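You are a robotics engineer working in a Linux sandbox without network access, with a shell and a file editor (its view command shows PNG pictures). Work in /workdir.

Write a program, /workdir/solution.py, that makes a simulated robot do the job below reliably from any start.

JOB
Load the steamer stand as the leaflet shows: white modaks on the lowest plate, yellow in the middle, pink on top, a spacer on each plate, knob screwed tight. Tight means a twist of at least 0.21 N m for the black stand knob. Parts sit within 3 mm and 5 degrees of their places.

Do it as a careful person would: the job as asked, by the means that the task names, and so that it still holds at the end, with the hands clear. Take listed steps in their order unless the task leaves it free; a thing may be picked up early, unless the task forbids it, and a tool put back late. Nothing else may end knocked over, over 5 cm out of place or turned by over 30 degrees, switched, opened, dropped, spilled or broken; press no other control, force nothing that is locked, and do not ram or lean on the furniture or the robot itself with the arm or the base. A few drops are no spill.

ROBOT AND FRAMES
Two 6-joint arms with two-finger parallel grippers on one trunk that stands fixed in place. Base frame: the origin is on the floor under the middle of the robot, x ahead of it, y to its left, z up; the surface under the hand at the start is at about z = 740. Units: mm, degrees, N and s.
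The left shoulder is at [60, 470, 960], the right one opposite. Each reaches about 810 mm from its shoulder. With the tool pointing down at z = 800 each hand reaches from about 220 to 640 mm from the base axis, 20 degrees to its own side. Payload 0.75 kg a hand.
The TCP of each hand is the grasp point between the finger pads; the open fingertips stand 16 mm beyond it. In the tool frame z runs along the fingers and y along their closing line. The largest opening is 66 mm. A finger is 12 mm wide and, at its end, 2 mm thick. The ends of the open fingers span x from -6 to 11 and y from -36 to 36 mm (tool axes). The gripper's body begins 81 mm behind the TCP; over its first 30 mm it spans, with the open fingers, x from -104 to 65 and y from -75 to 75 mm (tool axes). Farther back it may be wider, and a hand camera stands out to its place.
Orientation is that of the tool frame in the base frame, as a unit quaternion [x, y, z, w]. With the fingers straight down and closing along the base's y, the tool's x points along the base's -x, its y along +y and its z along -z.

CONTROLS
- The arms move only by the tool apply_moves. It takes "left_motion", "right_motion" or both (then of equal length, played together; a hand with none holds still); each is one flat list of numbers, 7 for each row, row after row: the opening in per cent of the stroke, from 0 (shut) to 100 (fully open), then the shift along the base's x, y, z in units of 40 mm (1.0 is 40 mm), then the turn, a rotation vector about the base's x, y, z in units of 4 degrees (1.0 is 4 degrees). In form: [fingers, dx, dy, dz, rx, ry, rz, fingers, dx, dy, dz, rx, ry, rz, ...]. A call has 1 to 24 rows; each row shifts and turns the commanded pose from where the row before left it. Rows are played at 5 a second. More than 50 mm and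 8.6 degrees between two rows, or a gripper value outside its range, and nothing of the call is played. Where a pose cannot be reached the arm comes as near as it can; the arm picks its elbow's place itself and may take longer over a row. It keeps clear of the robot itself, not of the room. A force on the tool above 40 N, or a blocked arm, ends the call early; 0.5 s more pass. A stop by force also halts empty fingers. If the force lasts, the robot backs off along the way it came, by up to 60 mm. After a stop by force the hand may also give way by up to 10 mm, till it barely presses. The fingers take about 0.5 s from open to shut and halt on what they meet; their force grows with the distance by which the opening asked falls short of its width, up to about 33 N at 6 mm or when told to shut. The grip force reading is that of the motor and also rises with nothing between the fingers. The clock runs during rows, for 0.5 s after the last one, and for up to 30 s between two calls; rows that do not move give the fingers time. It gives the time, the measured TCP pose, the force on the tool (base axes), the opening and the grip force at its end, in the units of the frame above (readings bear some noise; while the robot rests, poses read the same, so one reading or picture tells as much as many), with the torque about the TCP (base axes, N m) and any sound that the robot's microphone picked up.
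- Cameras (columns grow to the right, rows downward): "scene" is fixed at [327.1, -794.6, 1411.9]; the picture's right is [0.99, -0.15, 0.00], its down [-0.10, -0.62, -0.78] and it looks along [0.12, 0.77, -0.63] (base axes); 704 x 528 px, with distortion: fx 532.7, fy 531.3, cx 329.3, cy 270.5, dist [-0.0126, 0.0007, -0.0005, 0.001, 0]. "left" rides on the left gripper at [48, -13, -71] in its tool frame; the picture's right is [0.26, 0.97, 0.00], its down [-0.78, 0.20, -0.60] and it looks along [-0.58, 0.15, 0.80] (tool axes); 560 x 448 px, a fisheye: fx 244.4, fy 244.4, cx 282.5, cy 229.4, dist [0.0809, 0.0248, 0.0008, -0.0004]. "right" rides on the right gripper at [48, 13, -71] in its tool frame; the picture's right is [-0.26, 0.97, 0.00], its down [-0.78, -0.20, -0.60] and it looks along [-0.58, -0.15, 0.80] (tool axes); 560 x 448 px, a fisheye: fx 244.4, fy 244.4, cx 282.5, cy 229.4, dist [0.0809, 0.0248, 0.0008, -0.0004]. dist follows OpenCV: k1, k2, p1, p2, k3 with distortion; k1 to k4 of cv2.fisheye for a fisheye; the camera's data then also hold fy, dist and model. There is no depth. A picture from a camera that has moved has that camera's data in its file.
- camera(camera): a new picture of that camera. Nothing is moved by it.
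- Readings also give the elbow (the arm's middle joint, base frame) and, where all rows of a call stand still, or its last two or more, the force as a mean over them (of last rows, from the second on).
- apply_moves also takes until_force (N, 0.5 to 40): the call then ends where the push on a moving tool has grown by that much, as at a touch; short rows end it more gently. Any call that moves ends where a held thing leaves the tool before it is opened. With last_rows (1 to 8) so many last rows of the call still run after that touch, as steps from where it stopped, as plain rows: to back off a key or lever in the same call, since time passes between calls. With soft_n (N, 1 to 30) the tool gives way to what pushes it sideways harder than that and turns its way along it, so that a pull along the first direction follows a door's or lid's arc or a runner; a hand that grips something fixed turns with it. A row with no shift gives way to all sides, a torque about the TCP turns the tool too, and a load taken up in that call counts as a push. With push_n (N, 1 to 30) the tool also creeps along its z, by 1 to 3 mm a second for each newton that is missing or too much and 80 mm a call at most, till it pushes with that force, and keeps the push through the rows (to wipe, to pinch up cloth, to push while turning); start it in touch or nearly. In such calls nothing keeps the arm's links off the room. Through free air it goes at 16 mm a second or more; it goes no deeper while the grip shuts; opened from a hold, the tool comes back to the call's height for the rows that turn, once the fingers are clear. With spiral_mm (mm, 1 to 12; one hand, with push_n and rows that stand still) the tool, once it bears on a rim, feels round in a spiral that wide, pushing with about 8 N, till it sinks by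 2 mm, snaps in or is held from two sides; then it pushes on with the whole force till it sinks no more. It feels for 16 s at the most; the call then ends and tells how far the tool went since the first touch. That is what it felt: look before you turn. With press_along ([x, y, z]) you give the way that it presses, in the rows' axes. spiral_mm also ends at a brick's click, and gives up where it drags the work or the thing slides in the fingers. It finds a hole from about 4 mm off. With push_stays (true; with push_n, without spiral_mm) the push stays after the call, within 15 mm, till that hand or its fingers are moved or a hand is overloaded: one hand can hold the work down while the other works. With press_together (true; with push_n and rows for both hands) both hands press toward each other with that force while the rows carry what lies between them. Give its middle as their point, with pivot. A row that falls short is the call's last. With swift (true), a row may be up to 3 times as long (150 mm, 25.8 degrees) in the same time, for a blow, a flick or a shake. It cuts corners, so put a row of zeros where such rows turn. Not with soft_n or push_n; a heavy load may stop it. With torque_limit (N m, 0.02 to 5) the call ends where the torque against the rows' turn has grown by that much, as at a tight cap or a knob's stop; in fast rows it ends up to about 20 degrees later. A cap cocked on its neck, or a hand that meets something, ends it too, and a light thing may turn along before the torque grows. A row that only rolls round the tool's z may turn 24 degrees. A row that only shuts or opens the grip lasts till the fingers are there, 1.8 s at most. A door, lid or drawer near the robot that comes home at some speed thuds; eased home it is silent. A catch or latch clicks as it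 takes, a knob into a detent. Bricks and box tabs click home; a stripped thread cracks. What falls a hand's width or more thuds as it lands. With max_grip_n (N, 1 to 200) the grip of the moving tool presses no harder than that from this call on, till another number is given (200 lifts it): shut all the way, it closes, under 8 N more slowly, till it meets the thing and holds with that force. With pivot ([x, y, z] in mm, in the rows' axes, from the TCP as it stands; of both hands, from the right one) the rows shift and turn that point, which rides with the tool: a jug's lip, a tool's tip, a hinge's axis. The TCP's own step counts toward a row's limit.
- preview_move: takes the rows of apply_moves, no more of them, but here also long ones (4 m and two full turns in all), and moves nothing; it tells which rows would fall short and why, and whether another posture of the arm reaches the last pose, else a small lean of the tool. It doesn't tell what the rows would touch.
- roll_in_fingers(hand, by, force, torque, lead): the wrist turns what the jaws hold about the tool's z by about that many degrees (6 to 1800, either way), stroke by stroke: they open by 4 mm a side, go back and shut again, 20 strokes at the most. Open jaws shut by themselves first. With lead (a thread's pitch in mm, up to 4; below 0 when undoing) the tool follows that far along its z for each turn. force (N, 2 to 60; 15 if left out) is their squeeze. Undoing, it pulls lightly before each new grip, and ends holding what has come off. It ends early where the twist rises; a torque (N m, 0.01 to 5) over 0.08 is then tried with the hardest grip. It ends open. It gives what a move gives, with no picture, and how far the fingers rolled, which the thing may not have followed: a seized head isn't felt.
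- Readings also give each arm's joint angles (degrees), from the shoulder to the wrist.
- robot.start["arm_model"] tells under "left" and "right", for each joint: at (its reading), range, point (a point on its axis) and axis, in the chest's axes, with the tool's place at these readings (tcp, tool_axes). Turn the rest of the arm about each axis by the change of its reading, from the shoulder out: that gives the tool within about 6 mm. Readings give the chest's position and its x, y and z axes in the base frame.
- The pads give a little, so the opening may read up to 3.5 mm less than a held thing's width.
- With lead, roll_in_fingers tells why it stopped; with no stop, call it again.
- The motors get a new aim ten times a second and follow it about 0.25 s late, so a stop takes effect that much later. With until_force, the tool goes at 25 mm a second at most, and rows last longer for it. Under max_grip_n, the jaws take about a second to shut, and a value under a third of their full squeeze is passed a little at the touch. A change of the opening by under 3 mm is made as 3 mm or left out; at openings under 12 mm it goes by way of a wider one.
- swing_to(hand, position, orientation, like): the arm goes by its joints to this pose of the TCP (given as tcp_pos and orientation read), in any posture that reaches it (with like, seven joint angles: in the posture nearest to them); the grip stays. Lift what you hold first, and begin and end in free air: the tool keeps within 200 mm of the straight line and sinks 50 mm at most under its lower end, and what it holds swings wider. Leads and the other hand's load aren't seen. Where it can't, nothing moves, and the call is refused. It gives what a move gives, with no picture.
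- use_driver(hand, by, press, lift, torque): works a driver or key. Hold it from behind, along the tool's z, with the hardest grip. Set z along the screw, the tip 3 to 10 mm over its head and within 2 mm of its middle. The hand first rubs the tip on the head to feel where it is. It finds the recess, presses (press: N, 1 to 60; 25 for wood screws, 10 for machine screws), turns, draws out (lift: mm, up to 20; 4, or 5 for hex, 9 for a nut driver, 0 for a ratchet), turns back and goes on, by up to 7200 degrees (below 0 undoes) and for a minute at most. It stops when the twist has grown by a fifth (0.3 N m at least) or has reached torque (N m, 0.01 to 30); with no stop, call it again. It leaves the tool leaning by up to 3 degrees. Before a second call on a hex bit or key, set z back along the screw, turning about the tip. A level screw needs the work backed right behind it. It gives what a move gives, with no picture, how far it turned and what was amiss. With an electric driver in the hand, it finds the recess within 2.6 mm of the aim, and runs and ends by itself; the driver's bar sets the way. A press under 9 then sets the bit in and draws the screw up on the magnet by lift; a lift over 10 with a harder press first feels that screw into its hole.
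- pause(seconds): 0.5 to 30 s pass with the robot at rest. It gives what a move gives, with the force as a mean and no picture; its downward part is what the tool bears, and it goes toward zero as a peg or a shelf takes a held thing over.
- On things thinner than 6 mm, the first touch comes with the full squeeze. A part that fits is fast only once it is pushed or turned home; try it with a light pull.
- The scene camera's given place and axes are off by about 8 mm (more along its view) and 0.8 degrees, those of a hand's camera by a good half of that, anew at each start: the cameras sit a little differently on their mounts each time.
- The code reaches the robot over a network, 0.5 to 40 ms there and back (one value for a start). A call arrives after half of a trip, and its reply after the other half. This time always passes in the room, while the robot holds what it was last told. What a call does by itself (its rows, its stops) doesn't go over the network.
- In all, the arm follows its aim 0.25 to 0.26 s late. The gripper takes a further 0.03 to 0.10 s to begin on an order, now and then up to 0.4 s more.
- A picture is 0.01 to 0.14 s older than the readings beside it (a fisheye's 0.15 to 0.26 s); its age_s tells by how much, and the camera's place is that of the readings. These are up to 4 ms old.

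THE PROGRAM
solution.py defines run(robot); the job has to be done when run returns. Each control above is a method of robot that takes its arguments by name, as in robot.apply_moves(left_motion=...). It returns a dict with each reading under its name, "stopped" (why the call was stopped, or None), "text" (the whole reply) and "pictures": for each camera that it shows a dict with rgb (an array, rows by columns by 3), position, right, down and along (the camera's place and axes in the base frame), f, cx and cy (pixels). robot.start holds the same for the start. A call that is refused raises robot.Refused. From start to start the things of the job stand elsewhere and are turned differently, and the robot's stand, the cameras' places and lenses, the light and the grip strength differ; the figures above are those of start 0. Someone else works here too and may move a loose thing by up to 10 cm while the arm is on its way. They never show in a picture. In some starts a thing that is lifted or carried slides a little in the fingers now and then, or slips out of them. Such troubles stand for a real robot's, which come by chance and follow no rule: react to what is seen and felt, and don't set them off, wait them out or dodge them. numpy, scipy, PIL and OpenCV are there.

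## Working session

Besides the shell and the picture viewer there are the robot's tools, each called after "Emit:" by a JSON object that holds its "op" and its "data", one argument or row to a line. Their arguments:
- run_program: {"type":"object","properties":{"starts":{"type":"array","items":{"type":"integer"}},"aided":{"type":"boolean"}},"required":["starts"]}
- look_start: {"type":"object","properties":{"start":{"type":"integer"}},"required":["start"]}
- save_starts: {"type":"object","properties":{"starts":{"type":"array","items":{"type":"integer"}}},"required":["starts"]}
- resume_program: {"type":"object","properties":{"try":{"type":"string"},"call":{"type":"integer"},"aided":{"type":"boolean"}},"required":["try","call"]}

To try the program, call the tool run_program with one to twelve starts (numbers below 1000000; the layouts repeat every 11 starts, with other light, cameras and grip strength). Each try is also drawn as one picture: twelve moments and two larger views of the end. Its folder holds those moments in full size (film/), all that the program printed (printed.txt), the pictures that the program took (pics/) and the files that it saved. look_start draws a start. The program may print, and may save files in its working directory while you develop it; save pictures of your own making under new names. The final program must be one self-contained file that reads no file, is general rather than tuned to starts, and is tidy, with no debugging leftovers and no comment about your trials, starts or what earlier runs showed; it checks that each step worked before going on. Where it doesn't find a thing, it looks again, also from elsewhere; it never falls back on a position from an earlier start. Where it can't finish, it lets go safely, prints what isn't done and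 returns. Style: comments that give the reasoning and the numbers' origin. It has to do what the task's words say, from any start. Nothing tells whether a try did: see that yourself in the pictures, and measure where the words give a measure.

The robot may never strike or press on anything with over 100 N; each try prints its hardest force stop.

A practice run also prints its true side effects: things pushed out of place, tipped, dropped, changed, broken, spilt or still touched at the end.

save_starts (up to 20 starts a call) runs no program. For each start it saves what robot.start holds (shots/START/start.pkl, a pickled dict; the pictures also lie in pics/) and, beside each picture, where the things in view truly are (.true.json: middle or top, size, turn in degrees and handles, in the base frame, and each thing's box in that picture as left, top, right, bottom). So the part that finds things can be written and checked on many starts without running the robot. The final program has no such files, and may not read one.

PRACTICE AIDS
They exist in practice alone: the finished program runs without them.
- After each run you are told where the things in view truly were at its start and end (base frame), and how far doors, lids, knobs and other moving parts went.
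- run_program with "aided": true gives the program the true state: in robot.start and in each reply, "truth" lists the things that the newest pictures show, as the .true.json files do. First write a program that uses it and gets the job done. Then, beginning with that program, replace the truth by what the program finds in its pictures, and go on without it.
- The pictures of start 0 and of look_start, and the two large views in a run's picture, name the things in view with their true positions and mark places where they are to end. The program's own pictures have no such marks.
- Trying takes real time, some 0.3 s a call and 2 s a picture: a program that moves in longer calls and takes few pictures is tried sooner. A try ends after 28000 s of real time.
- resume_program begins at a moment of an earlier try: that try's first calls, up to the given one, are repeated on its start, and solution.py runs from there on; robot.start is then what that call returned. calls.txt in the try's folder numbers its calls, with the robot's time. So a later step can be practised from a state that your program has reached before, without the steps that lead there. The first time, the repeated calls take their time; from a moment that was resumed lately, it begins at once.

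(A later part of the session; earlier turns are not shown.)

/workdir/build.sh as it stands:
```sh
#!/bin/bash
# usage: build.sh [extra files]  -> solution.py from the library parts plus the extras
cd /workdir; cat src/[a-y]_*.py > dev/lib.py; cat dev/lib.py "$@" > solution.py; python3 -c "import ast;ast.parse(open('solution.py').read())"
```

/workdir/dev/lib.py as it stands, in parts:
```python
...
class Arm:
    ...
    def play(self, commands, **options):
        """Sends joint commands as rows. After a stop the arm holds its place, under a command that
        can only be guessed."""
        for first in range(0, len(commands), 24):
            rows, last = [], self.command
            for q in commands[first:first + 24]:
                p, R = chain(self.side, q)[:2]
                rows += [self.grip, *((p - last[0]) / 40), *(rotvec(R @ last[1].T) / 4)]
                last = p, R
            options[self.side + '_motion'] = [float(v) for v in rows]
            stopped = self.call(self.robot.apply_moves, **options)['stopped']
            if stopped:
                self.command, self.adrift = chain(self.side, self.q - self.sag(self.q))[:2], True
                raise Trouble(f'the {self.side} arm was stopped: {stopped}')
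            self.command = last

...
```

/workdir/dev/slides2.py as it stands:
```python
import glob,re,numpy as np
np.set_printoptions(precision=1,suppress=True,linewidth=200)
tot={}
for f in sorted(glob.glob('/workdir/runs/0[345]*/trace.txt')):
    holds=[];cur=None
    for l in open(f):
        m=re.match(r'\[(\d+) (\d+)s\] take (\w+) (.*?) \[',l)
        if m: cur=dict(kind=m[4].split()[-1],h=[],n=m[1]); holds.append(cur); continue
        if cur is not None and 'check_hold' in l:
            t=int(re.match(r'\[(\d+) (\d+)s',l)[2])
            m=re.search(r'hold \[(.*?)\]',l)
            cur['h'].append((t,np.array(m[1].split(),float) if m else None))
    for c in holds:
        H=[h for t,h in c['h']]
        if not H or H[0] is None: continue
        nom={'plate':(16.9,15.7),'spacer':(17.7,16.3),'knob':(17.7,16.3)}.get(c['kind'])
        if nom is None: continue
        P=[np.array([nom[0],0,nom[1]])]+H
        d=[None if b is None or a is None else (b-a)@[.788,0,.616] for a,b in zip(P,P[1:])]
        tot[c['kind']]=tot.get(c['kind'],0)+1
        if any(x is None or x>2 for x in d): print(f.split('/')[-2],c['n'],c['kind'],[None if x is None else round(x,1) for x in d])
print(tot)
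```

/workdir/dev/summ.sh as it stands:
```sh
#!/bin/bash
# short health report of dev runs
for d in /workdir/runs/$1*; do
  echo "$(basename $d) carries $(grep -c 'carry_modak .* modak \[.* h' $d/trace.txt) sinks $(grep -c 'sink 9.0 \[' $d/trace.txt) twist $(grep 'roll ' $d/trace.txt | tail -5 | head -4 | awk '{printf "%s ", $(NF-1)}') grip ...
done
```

Emit:
{"op": "run_program", "data": {
  "starts": [400,406,407,408,409,410]
}}

```text
start 400: the program ran to its end; ended at 1613 s after 806 calls; force stops 0; side effects: none; picture: runs/055_start400/film.png
truly, at the start (base frame, mm): steamer stand foot middle [529.0, -82.0, 840.0], turned 57.0 degrees; steamer plate middle [410.0, 126.0, 750.0], turned -90.0 degrees; brass spacer middle [479.0, 320.0, 756.0], turned 104.0 degrees; white modak middle [484.0, -390.0, 764.0], turned -16.0 degrees; white modak middle [483.0, -246.0, 764.0], turned -90.0 degrees; white modak middle [699.0, -245.0, 764.0], turned -117.0 degrees; white modak middle [699.0, -317.0, 764.0], turned -80.0 degrees; steamer plate middle [616.0, 159.0, 750.0], turned -78.0 degrees; brass spacer middle [427.0, 244.0, 756.0], turned -132.0 degrees; yellow modak middle [700.0, -389.0, 764.0], turned -43.0 degrees; yellow modak middle [627.0, -317.0, 764.0], turned 169.0 degrees; yellow modak middle [556.0, -389.0, 764.0], turned 95.0 degrees; yellow modak middle [627.0, -245.0, 764.0], turned 132.0 degrees; steamer plate middle [754.0, 402.0, 750.0], turned -121.0 degrees; brass spacer middle [592.0, 347.0, 756.0], turned 82.0 degrees; pink modak middle [555.0, -245.0, 764.0], turned 21.0 degrees
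truly, at the end (base frame, mm): steamer stand foot middle [314.0, -23.0, 840.0], turned 77.0 degrees; steamer plate middle [314.0, -24.0, 780.0], turned 152.0 degrees; white modak middle [267.0, -37.0, 794.0], turned 153.0 degrees; white modak middle [330.0, -72.0, 794.0], turned -9.0 degrees; white modak middle [362.0, -11.0, 794.0], turned 63.0 degrees; steamer plate middle [314.0, -23.0, 832.0], turned 150.0 degrees; yellow modak middle [326.0, -70.0, 846.0], turned -161.0 degrees; yellow modak middle [265.0, -35.0, 846.0], turned -69.0 degrees; steamer plate middle [314.0, -24.0, 884.0], turned 150.0 degrees; brass spacer middle [314.0, -24.0, 910.0], turned -22.0 degrees; pink modak middle [266.0, -36.0, 897.0], turned -63.0 degrees; pink modak middle [362.0, -13.0, 897.0], turned -158.0 degrees; pink modak middle [301.0, 24.0, 897.0], turned 8.0 degrees; pink modak middle [328.0, -73.0, 897.0], turned 24.0 degrees; black stand knob middle [314.0, -23.0, 939.0], turned -74.0 degrees; steel tray with a banana leaf middle [591.0, -317.0, 744.0], turned -90.0 degrees
415 the yellow modak is not where it was

start 406: the program ran to its end; ended at 1602 s after 812 calls; force stops 0; side effects: none; picture: runs/055_start406/film.png
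truly, at the start (base frame, mm): steamer stand foot middle [391.0, -32.0, 840.0], turned 78.0 degrees; steamer plate middle [457.0, 196.0, 750.0], turned -83.0 degrees; brass spacer middle [506.0, 377.0, 756.0], turned -31.0 degrees; white modak middle [465.0, -369.0, 764.0], turned -14.0 degrees; white modak middle [462.0, -225.0, 764.0], turned -88.0 degrees; white modak middle [677.0, -220.0, 764.0], turned -115.0 degrees; white modak middle [679.0, -292.0, 764.0], turned -78.0 degrees; steamer plate middle [687.0, 168.0, 750.0], turned -81.0 degrees; brass spacer middle [481.0, 427.0, 756.0], turned -110.0 degrees; yellow modak middle [681.0, -363.0, 764.0], turned -41.0 degrees; yellow modak middle [607.0, -293.0, 764.0], turned 171.0 degrees; yellow modak middle [537.0, -367.0, 764.0], turned 97.0 degrees; yellow modak middle [605.0, -221.0, 764.0], turned 134.0 degrees; steamer plate middle [682.0, 405.0, 750.0], turned -36.0 degrees; brass spacer middle [310.0, 202.0, 756.0], turned -57.0 degrees; pink modak middle [533.0, -223.0, 764.0], turned 23.0 degrees
truly, at the end (base frame, mm): steamer stand foot middle [318.0, -24.0, 840.0], turned 67.0 degrees; steamer plate middle [318.0, -24.0, 780.0], turned 150.0 degrees; brass spacer middle [318.0, -25.0, 910.0], turned -2.0 degrees; white modak middle [270.0, -37.0, 794.0], turned 32.0 degrees; white modak middle [331.0, -72.0, 794.0], turned -15.0 degrees; steamer plate middle [317.0, -24.0, 832.0], turned -124.0 degrees; yellow modak middle [327.0, -74.0, 846.0], turned -165.0 degrees; yellow modak middle [268.0, -33.0, 846.0], turned -157.0 degrees; steamer plate middle [318.0, -25.0, 884.0], turned -32.0 degrees; pink modak middle [329.0, -74.0, 897.0], turned 15.0 degrees; pink modak middle [367.0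, -14.0, 897.0], turned -151.0 degrees; pink modak middle [270.0, -35.0, 897.0], turned -22.0 degrees; pink modak middle [306.0, 23.0, 897.0], turned -160.0 degrees; black stand knob middle [318.0, -24.0, 939.0], turned 61.0 degrees; steel tray with a banana leaf middle [571.0, -294.0, 744.0], turned -88.0 degrees
81 the stand is not in its place

start 407: the program ran to its end; ended at 1516 s after 762 calls; force stops 0; side effects: none; picture: runs/055_start407/film.png
truly, at the start (base frame, mm): steamer stand foot middle [551.0, -63.0, 840.0], turned -96.0 degrees; steamer plate middle [435.0, 147.0, 750.0], turned -78.0 degrees; brass spacer middle [369.0, 281.0, 756.0], turned -13.0 degrees; white modak middle [387.0, -437.0, 764.0], turned 1.0 degrees; white modak middle [345.0, -300.0, 764.0], turned -73.0 degrees; white modak middle [551.0, -236.0, 764.0], turned -100.0 degrees; white modak middle [573.0, -305.0, 764.0], turned -63.0 degrees; steamer plate middle [692.0, 129.0, 750.0], turned -85.0 degrees; brass spacer middle [506.0, 394.0, 756.0], turned 106.0 degrees; yellow modak middle [594.0, -374.0, 764.0], turned -26.0 degrees; yellow modak middle [504.0, -326.0, 764.0], turned -174.0 degrees; yellow modak middle [456.0, -416.0, 764.0], turned 112.0 degrees; yellow modak middle [483.0, -257.0, 764.0], turned 149.0 degrees; steamer plate middle [681.0, 376.0, 750.0], turned 145.0 degrees; brass spacer middle [302.0, 220.0, 756.0], turned 136.0 degrees; pink modak middle [414.0, -278.0, 764.0], turned 38.0 degrees
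truly, at the end (base frame, mm): steamer stand foot middle [317.0, -26.0, 840.0], turned -78.0 degrees; steamer plate middle [318.0, -26.0, 780.0], turned 149.0 degrees; white modak middle [330.0, -75.0, 794.0], turned -83.0 degrees; white modak middle [270.0, -38.0, 794.0], turned 48.0 degrees; steamer plate middle [317.0, -27.0, 884.0], turned -34.0 degrees; brass spacer middle [317.0, -27.0, 910.0], turned 144.0 degrees; yellow modak middle [329.0, -75.0, 846.0], turned -114.0 degrees; yellow modak middle [366.0, -15.0, 846.0], turned -166.0 degrees; yellow modak middle [270.0, -37.0, 846.0], turned -74.0 degrees; steamer plate middle [317.0, -26.0, 832.0], turned 59.0 degrees; pink modak middle [308.0, 23.0, 897.0], turned -95.0 degrees; pink modak middle [326.0, -77.0, 897.0], turned 158.0 degrees; pink modak middle [268.0, -36.0, 897.0], turned -125.0 degrees; pink modak middle [366.0, -17.0, 897.0], turned 143.0 degrees; black stand knob middle [317.0, -26.0, 939.0], turned -133.0 degrees; steel tray with a banana leaf middle [469.0, -337.0, 744.0], turned -73.0 degrees
341 the yellow modak is not where it was

start 408: the program ran to its end; ended at 1563 s after 791 calls; force stops 0; side effects: none; picture: runs/055_start408/film.png
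truly, at the start (base frame, mm): steamer stand foot middle [581.0, -140.0, 840.0], turned -92.0 degrees; steamer plate middle [461.0, 67.0, 750.0], turned -101.0 degrees; white modak middle [446.0, -463.0, 764.0], turned -15.0 degrees; white modak middle [443.0, -319.0, 764.0], turned -89.0 degrees; white modak middle [659.0, -315.0, 764.0], turned -116.0 degrees; white modak middle [660.0, -387.0, 764.0], turned -79.0 degrees; steamer plate middle [671.0, 102.0, 750.0], turned -78.0 degrees; brass spacer middle [377.0, 274.0, 756.0], turned -149.0 degrees; yellow modak middle [662.0, -459.0, 764.0], turned -42.0 degrees; yellow modak middle [588.0, -389.0, 764.0], turned 170.0 degrees; yellow modak middle [518.0, -462.0, 764.0], turned 96.0 degrees; yellow modak middle [587.0, -317.0, 764.0], turned 133.0 degrees; steamer plate middle [666.0, 368.0, 750.0], turned 107.0 degrees; brass spacer middle [519.0, 235.0, 756.0], turned 156.0 degrees; pink modak middle [515.0, -318.0, 764.0], turned 22.0 degrees; pink modak middle [516.0, -390.0, 764.0], turned 59.0 degrees
truly, at the end (base frame, mm): steamer stand foot middle [319.0, -22.0, 840.0], turned -63.0 degrees; steamer plate middle [319.0, -21.0, 780.0], turned -124.0 degrees; white modak middle [270.0, -29.0, 794.0], turned 117.0 degrees; white modak middle [329.0, -70.0, 794.0], turned 83.0 degrees; steamer plate middle [319.0, -21.0, 884.0], turned -123.0 degrees; yellow modak middle [330.0, -70.0, 846.0], turned -119.0 degrees; yellow modak middle [269.0, -35.0, 846.0], turned -79.0 degrees; yellow modak middle [368.0, -12.0, 846.0], turned -71.0 degrees; steamer plate middle [318.0, -22.0, 832.0], turned 59.0 degrees; brass spacer middle [319.0, -22.0, 910.0], turned 179.0 degrees; pink modak middle [269.0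, -32.0, 897.0], turned 27.0 degrees; pink modak middle [367.0, -12.0, 897.0], turned -103.0 degrees; pink modak middle [329.0, -70.0, 897.0], turned -4.0 degrees; pink modak middle [309.0, 28.0, 897.0], turned -148.0 degrees; black stand knob middle [319.0, -22.0, 939.0], turned -166.0 degrees; steel tray with a banana leaf middle [552.0, -389.0, 744.0], turned -89.0 degrees

start 409: the program ran to its end; ended at 1559 s after 776 calls; force stops 0; side effects: none; picture: runs/055_start409/film.png
truly, at the start (base frame, mm): steamer stand foot middle [448.0, -66.0, 840.0], turned 160.0 degrees; steamer plate middle [458.0, 172.0, 750.0], turned -87.0 degrees; brass spacer middle [407.0, 404.0, 756.0], turned 109.0 degrees; white modak middle [450.0, -427.0, 764.0], turned -18.0 degrees; white modak middle [455.0, -283.0, 764.0], turned -92.0 degrees; white modak middle [671.0, -290.0, 764.0], turned -119.0 degrees; white modak middle [668.0, -362.0, 764.0], turned -82.0 degrees; steamer plate middle [689.0, 114.0, 750.0], turned -75.0 degrees; yellow modak middle [666.0, -434.0, 764.0], turned -45.0 degrees; yellow modak middle [596.0, -359.0, 764.0], turned 167.0 degrees; yellow modak middle [522.0, -429.0, 764.0], turned 93.0 degrees; yellow modak middle [599.0, -287.0, 764.0], turned 130.0 degrees; steamer plate middle [758.0, 330.0, 750.0], turned -79.0 degrees; brass spacer middle [462.0, 327.0, 756.0], turned -130.0 degrees; pink modak middle [527.0, -285.0, 764.0], turned 19.0 degrees; pink modak middle [525.0, -357.0, 764.0], turned 56.0 degrees
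truly, at the end (base frame, mm): steamer stand foot middle [309.0, -22.0, 840.0], turned 153.0 degrees; steamer plate middle [309.0, -21.0, 780.0], turned 150.0 degrees; white modak middle [261.0, -35.0, 794.0], turned 42.0 degrees; white modak middle [323.0, -68.0, 794.0], turned 87.0 degrees; steamer plate middle [310.0, -22.0, 884.0], turned -125.0 degrees; brass spacer middle [309.0, -22.0, 910.0], turned 10.0 degrees; yellow modak middle [262.0, -35.0, 846.0], turned -100.0 degrees; yellow modak middle [323.0, -69.0, 846.0], turned -176.0 degrees; steamer plate middle [309.0, -21.0, 832.0], turned 151.0 degrees; pink modak middle [317.0, -72.0, 897.0], turned 90.0 degrees; pink modak middle [260.0, -30.0, 897.0], turned 33.0 degrees; pink modak middle [301.0, 27.0, 897.0], turned 47.0 degrees; pink modak middle [359.0, -12.0, 897.0], turned 118.0 degrees; black stand knob middle [309.0, -22.0, 939.0], turned -136.0 degrees; steel tray with a banana leaf middle [561.0, -358.0, 744.0], turned -92.0 degrees
220 the white modak is not where it was

start 410: the program ran to its end; ended at 1543 s after 772 calls; force stops 0; side effects: none; picture: runs/055_start410/film.png
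truly, at the start (base frame, mm): steamer stand foot middle [594.0, -87.0, 840.0], turned 85.0 degrees; steamer plate middle [431.0, 99.0, 750.0], turned -84.0 degrees; brass spacer middle [272.0, 172.0, 756.0], turned -163.0 degrees; white modak middle [470.0, -439.0, 764.0], turned 2.0 degrees; white modak middle [425.0, -302.0, 764.0], turned -72.0 degrees; white modak middle [631.0, -235.0, 764.0], turned -99.0 degrees; white modak middle [653.0, -304.0, 764.0], turned -62.0 degrees; steamer plate middle [689.0, 116.0, 750.0], turned -86.0 degrees; brass spacer middle [412.0, 291.0, 756.0], turned -117.0 degrees; yellow modak middle [675.0, -372.0, 764.0], turned -25.0 degrees; yellow modak middle [585.0, -326.0, 764.0], turned -173.0 degrees; yellow modak middle [539.0, -417.0, 764.0], turned 113.0 degrees; yellow modak middle [562.0, -258.0, 764.0], turned 150.0 degrees; steamer plate middle [626.0, 376.0, 750.0], turned -86.0 degrees; pink modak middle [494.0, -280.0, 764.0], turned 39.0 degrees; pink modak middle [516.0, -349.0, 764.0], turned 76.0 degrees
truly, at the end (base frame, mm): steamer stand foot middle [304.0, -21.0, 840.0], turned 109.0 degrees; steamer plate middle [303.0, -20.0, 780.0], turned -122.0 degrees; white modak middle [254.0, -33.0, 794.0], turned 43.0 degrees; white modak middle [315.0, -70.0, 794.0], turned -17.0 degrees; steamer plate middle [304.0, -20.0, 884.0], turned 154.0 degrees; yellow modak middle [354.0, -13.0, 846.0], turned 101.0 degrees; yellow modak middle [254.0, -29.0, 846.0], turned -150.0 degrees; yellow modak middle [312.0, -70.0, 846.0], turned -168.0 degrees; steamer plate middle [303.0, -20.0, 832.0], turned -125.0 degrees; brass spacer middle [303.0, -21.0, 910.0], turned 163.0 degrees; pink modak middle [320.0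, -66.0, 897.0], turned 116.0 degrees; pink modak middle [288.0, 28.0, 897.0], turned -14.0 degrees; pink modak middle [255.0, -38.0, 897.0], turned 116.0 degrees; pink modak middle [350.0, -5.0, 897.0], turned 156.0 degrees; black stand knob middle [304.0, -21.0, 939.0], turned -76.0 degrees; steel tray with a banana leaf middle [550.0, -337.0, 744.0], turned -72.0 degrees
```

```bash
cd /workdir; dev/summ.sh 055; grep -h -A3 "TROUBLE" runs/055*/trace.txt | cut -c1-170 | head -40; grep -h -B14 "TROUBLE the stand" runs/055_start406/trace.txt | cut -c1-200; python3 dev/slides2.py | grep 055
```

```text
055_start400 carries 40 sinks 7 twist 0.39 0.46 0.55 0.54  grip 28.4 knob 8.5 1.1  worst 2.7 nofit 1 !! 0
055_start406 carries 36 sinks 9 twist 0.40 0.45 0.47 0.51  grip 33.2 knob 7.9 0.6  worst 1.9 nofit 1 !! 0
055_start407 carries 37 sinks 7 twist 0.45 0.45 0.57 0.56  grip 33.3 knob 8.9 1.0  worst 1.7 nofit 2 !! 0
055_start408 carries 39 sinks 7 twist 0.30 0.39 0.45 0.47  grip 28.1 knob 7.2 0.1  worst 2.1 nofit 0 !! 0
055_start409 carries 37 sinks 7 twist 0.43 0.43 0.52 0.50  grip 31.0 knob 6.4 -1.2  worst 1.9 nofit 1 !! 0
055_start410 carries 36 sinks 7 twist 0.43 0.43 0.44 0.47  grip 22.8 knob 7.2 -0.4  worst 1.4 nofit 1 !! 0
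[415 878s] TROUBLE the yellow modak is not where it was
[416 878s] recover
[420 887s] search right
[430 908s] fill yellow modak
--
[81 202s] TROUBLE the stand is not in its place
[82 202s] recover
[87 214s] search left
[97 235s] thread plate 
--
[341 730s] TROUBLE the yellow modak is not where it was
[342 730s] recover
[346 740s] search right
[356 760s] fill yellow modak
--
[220 496s] TROUBLE the white modak is not where it was
[221 496s] recover
[225 507s] search right
[235 527s] fill white modak
[53 128s] map yellow modak 4 [ 685. -356.] [ 608. -216.] [ 542. -362.] [ 611. -288.]
[53 128s] map pink modak 4 [ 466. -292.] [ 538. -290.] [ 536. -218.] [ 614. -360.]
[53 128s] map fallen spacer 0
[53 128s] chi [0.2 0.3 0.4 0.4] 3 [True, True] [ 0.8 -0.4  0.2 -0.4  1.5 -0.4  1.7  0.  -1.   0.1  0.2 -1.1 -0.6 -5.6  0.3  0.  -0.1] [-0.2 -0.3  0.5  2.2 -2.4 -0.  -1.7 -0.   0.4  0.1  0.  -0.1 -2.5 
[53 128s] CHECKPOINT 1 MB 298 cpu 26
[53 128s] thread plate 
[53 128s] bring_stand
[56 145s]    sight<bring_stand stand [392.  -27.2 741.1] lean 0.1 d [ 0.1  1.6  1.1 -0.   0.1  3.6] seen 0.97 share 0.77 fill 1.00 
[59 154s]    shut 7.6 33.0 q [-42.  55.  66. -61.  59. 109.]
[74 190s] locate_rod h-120 t52
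[77 197s]    rod 0.13 at -42
[79 200s]    rod -0.19 at -23
[81 202s]    rod -0.22 at -3
[81 202s]  -> locate_rod [305.8 -26.2 740. ]
[81 202s] TROUBLE the stand is not in its place
```

View /workdir/runs/055_start400/film.png

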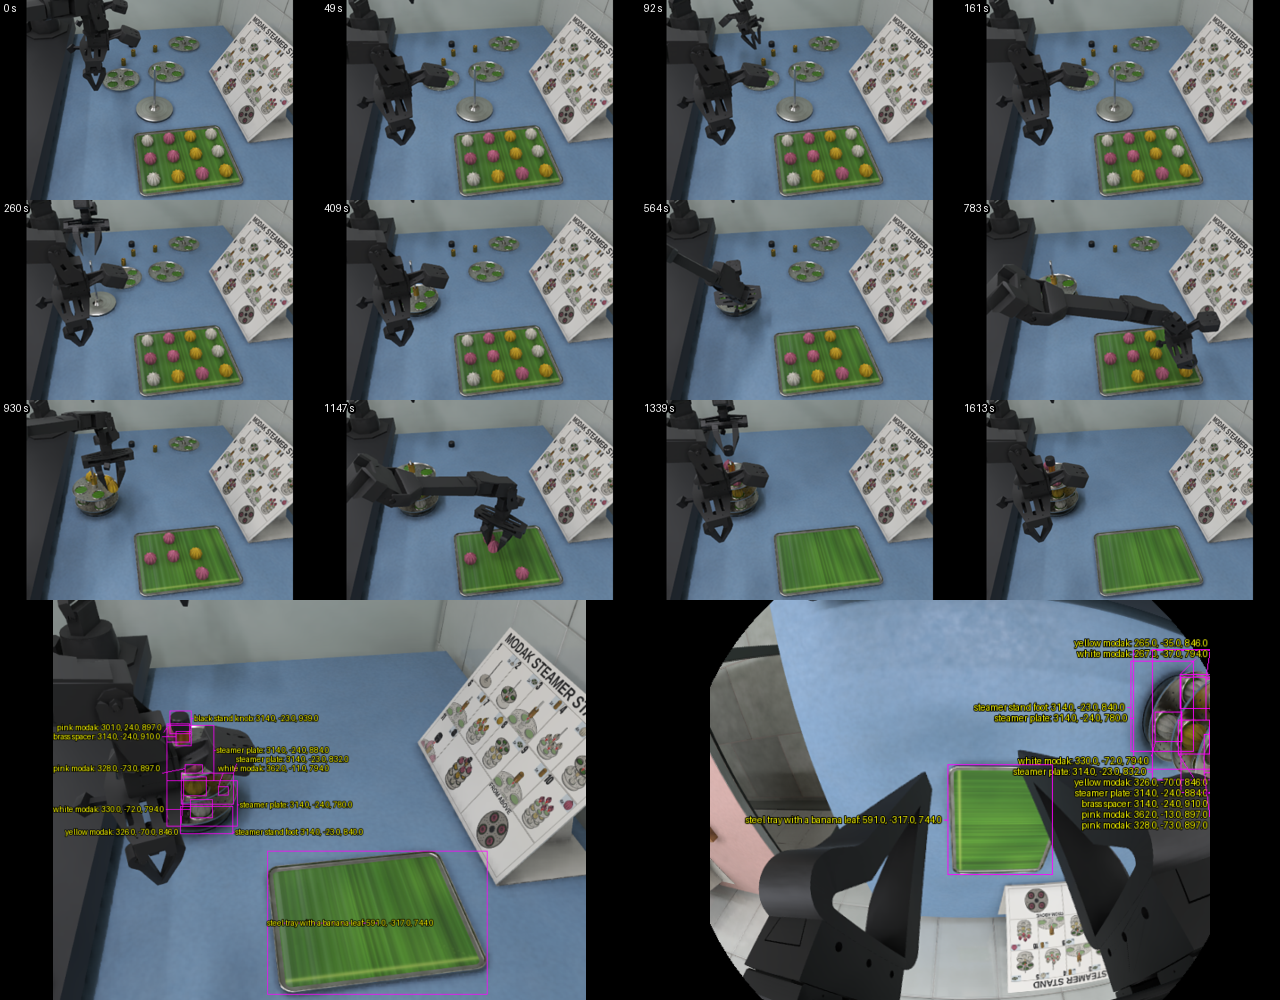

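```bash
cd /workdir && for f in runs/0[2345]*/trace.txt; do awk -v F=$(basename $(dirname $f)) '/\] take /{t=$0} /TROUBLE.*(left the tool|leaves|stopped)/{print F, substr(t,1,60), "|", substr($0,1,110)}' $f; done | sed 's/TROUBLE the//; s/arm was stopped//' | cut -c1-190; ls -d runs/0[2345]*/ | wc -l
```

```text
021_start1 [97 253s] take left plate [477.8 102.  740. ] h-13 t52 | [116 286s]  left : stopped in row 6 (left hand): the held thing left the tool; the c
021_start7 [474 1011s] take left plate [690.2 225.5 740. ] h3 t52 | [486 1035s]  left : stopped in row 8 (left hand): the held thing left the tool; the 
025_start7 [77 209s] take left plate [425.9 214.8 740. ] h27 t52 | [86 230s]  left : stopped in row 7 (left hand): the held thing left the tool; the co
025_start7 [452 1084s] take left plate [778.2 422.8 740. ] h-17 t52 | [463 1109s]  left : stopped in row 7 (left hand): the held thing left the tool; the 
026_start10 [371 804s] take left plate [678.6 411.1 740. ] h-36 t52 | [380 823s]  left : stopped in row 11 (left hand): the held thing left the tool; the 
027_start17 [318 698s] take left spacer [381.6 210.7 740. ] h85 t52 | [327 719s]  left : stopped in row 7 (left hand): the held thing left the tool; the c
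027_start18 [120 306s] take left plate [426.7 213.5 740. ] h27 t52 | [130 327s]  left : stopped in row 7 (left hand): the held thing left the tool; the c
029_start26 [102 264s] take left plate [420.3 141.2 740.1] h20 t52 | [111 283s]  left : stopped in row 6 (left hand): the held thing left the tool; the c
029_start27 [74 195s] take left plate [513.  245.8 740. ] h15 t52 | [83 214s]  left : stopped in row 7 (left hand): the held thing left the tool; the co
030_start33 [416 860s] take left plate [675.2 384.2 740. ] h-35 t52 | [425 878s]  left : stopped in row 8 (left hand): the held thing left the tool; the c
034_start58 [268 589s] take left plate [627.  383.7 740. ] h-55 t52 | [280 612s]  left : stopped in row 5 (left hand): the held thing left the tool; the c
044_start300 [188 456s] take left spacer [413.3 296.  740. ] h25 t44 | [198 475s]  left : stopped in row 9 (left hand): the held thing left the tool; the c
048_start312 [64 164s] take left plate [408.6 129.9 740. ] h-0 t44 | [74 197s]  left : stopped in row 7 (left hand): the held thing left the tool; the co
048_start316 [63 163s] take left plate [388.2 -28.6 740. ] h-89 t44 | [72 192s]  left : stopped in row 6 (left hand): the held thing left the tool; the co
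048_start317 [338 739s] take left spacer [455.3 331.9 740. ] h-65 t52 | [347 758s]  left : stopped in row 8 (left hand): the held thing left the tool; the c
051_start325 [63 160s] take left plate [396.5  26.6 740. ] h-14 t44 | [73 191s]  left : stopped in row 6 (left hand): the held thing left the tool; the co
139
```

```bash
cd /workdir && ./build.sh && cp solution.py dev/final_f.py && wc -l solution.py && awk 'length>120' solution.py | wc -l && python3 -m pyflakes solution.py 2>&1 | head; diff dev/final_e.py solution.py; grep -n -i "open(\|pickle\|truth\|start [0-9]\|trial\|debug" solution.py | head
```

```text
2032 solution.py
0
python3.13: No module named pyflakes
333,337d332
<     def sweep(self, way, speed=30.):
<         """Moves by the joints through the waypoints; for free air only."""
<         fine = [q for a, b in zip(way, way[1:]) for q in np.linspace(a, b, int(np.abs(b - a).max() / 4) + 2)[1:]]
<         self.follow(self.paced([self.q, *fine], speed))
< 
1093,1095c1088,1106
< def route(arm, goal, columns, shape, margin=22.):
<     """Joint waypoints to the goal that keep hand and forearm clear: the shortest way through
<     places above the start and the goal and through postures with the arm drawn in."""
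---
> def leg(build, a, b, level):
>     """Postures from a to b with the joints turning evenly. That tilts the hand on the way; on a
>     level leg the wrist makes up for it, and there is no such leg where the wrist cannot."""
>     path = np.linspace(a, b, int(np.abs((b - a) / [1, 1, 1.5, 4, 3, 5]).max()) + 2)
>     if level:
>         for q, up in zip(path, unit(np.linspace(build.tool(a)[1][2], build.tool(b)[1][2], len(path)))):
>             p, R = build.tool(q)
>             righted = Rotation.align_vectors([UP], [R @ up])[0].as_matrix() @ R
>             q[:] = build.joints(p + HAND * (righted - R)[:, 2], righted)
>             if q[4] < min(a[4], b[4], 16) - 1 or strain(q) > max(strain(a), strain(b), 1) + .1:
>                 return None
>         if np.abs(np.diff(path, axis=0)).max() > 20:
>             return None
>     return path
> 
> 
> def route(arm, goal, columns, shape, margin, level):
>     """Postures on the way to the goal that keep hand and forearm clear, or None: the shortest way
>     through places above the start and the goal and through postures with the arm drawn in."""
1103c1114
<         """Postures above q and to its sides, drawn in toward the shoulder where the arm is too short."""
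---
>         """Postures above q and round about, drawn in toward the shoulder where the arm is too short."""
1106c1117,1118
<         for z, aside in itertools.product((830, 900, 985, 1030), (0, -45, 45)):
---
>         aside = 45 * np.cross(UP, inward)
>         for z, shift in itertools.product((830, 900, 985, 1030), (0, -aside, aside, 30 * inward)):
1108c1120
<                 above = arm.build.joints(at_height(p, z) + back * inward + aside * np.cross(UP, inward), R)
---
>                 above = arm.build.joints(at_height(p, z) + shift + back * inward, R)
1113c1125
<     def clear(a, b):
---
>     def clear(q):
1115,1119c1127,1128
<         for q in np.linspace(a, b, int(np.abs((b - a) / [1, 1, 1.5, 4, 3, 5]).max()) + 2)[1:]:
<             p = arm.build.tool(q)[0]
<             if room(q) < min(margin, *(least - 2 + norm(p - end) / 6 for end, least in ends)):
<                 return False
<         return True
---
>         p = arm.build.tool(q)[0]
>         return room(q) >= min(margin, *(least - 2 + norm(p - end) / 6 for end, least in ends))
1123c1132
<                 for swing in (arm.q[0], goal[0], 0)]
---
>                 for swing in (arm.q[0], goal[0], 0) if not level]
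1126,1138c1135,1143
<     queue, reached = [(0., 0., [1, 1])], set()
<     while queue:
<         _, so_far, way = heapq.heappop(queue)
<         if way[-1] in reached or not clear(nodes[way[-2]], nodes[way[-1]]):
<             continue
<         if way[-1] == 0:
<             return [nodes[k] for k in way[1:]]
<         reached.add(way[-1])
<         for k, more in enumerate(length[way[-1]]):
<             heapq.heappush(queue, (so_far + more + length[k, 0], so_far + more, way + [k]))
<     if margin > 12:
<         return route(arm, goal, columns, shape, margin - 7)
<     raise Trouble(f'the {arm.side} arm finds no free way')
---
>     queue, ways = [(0., 0., 1, 1)], {}
>     while queue and 0 not in ways:
>         _, so_far, before, node = heapq.heappop(queue)
>         path = None if node in ways else leg(arm.build, nodes[before], nodes[node], level)
>         if path is not None and all(map(clear, path[1:])):
>             ways[node] = [*ways.get(before, ()), *path[1:]]
>             for k, more in enumerate(length[node]):
>                 heapq.heappush(queue, (so_far + more + length[k, 0], so_far + more, node, k))
>     return ways.get(0)
1195a1201,1202
>         """Moves through free air, with less than the margin only if need be. A held part is
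>         carried level, unless that leaves less than 12 mm."""
1198c1205,1211
<         arm.sweep(route(arm, arm.joints(p, R), self.columns(), self.shape(arm), margin))
---
>         goal, columns, shape = arm.joints(p, R), self.columns(), self.shape(arm)
>         wishes = itertools.product([True, False] if arm.held else [False], np.arange(margin, 5, -7))
>         for level, room in sorted(wishes, key=lambda wish: wish[1] < 12):
>             way = route(arm, goal, columns, shape, room, level)
>             if way:
>                 return arm.follow(arm.paced(way, 30))
>         raise Trouble(f'the {arm.side} arm finds no free way')
679:def trial_shifts(prior, reach, pitch):
712:    shifts = trial_shifts(prior, reach, 1.2 / max(scale, 1))
747:    shifts, trials = trial_shifts(prior, reach, .6), []
756:        trials.append((score.max(), turned, shifts[score.argmax()]))
757:    _, turned, shift = max(trials, key=lambda trial: trial[0])
877:    dark, n, trials = np.clip((wide - fine) / (wide + 10), 0, .03), 4 * reach + 1, []
880:        trials.append((score.max(), swing, *np.unravel_index(score.argmax(), score.shape)))
881:    _, swing, j, i = max(trials)
```

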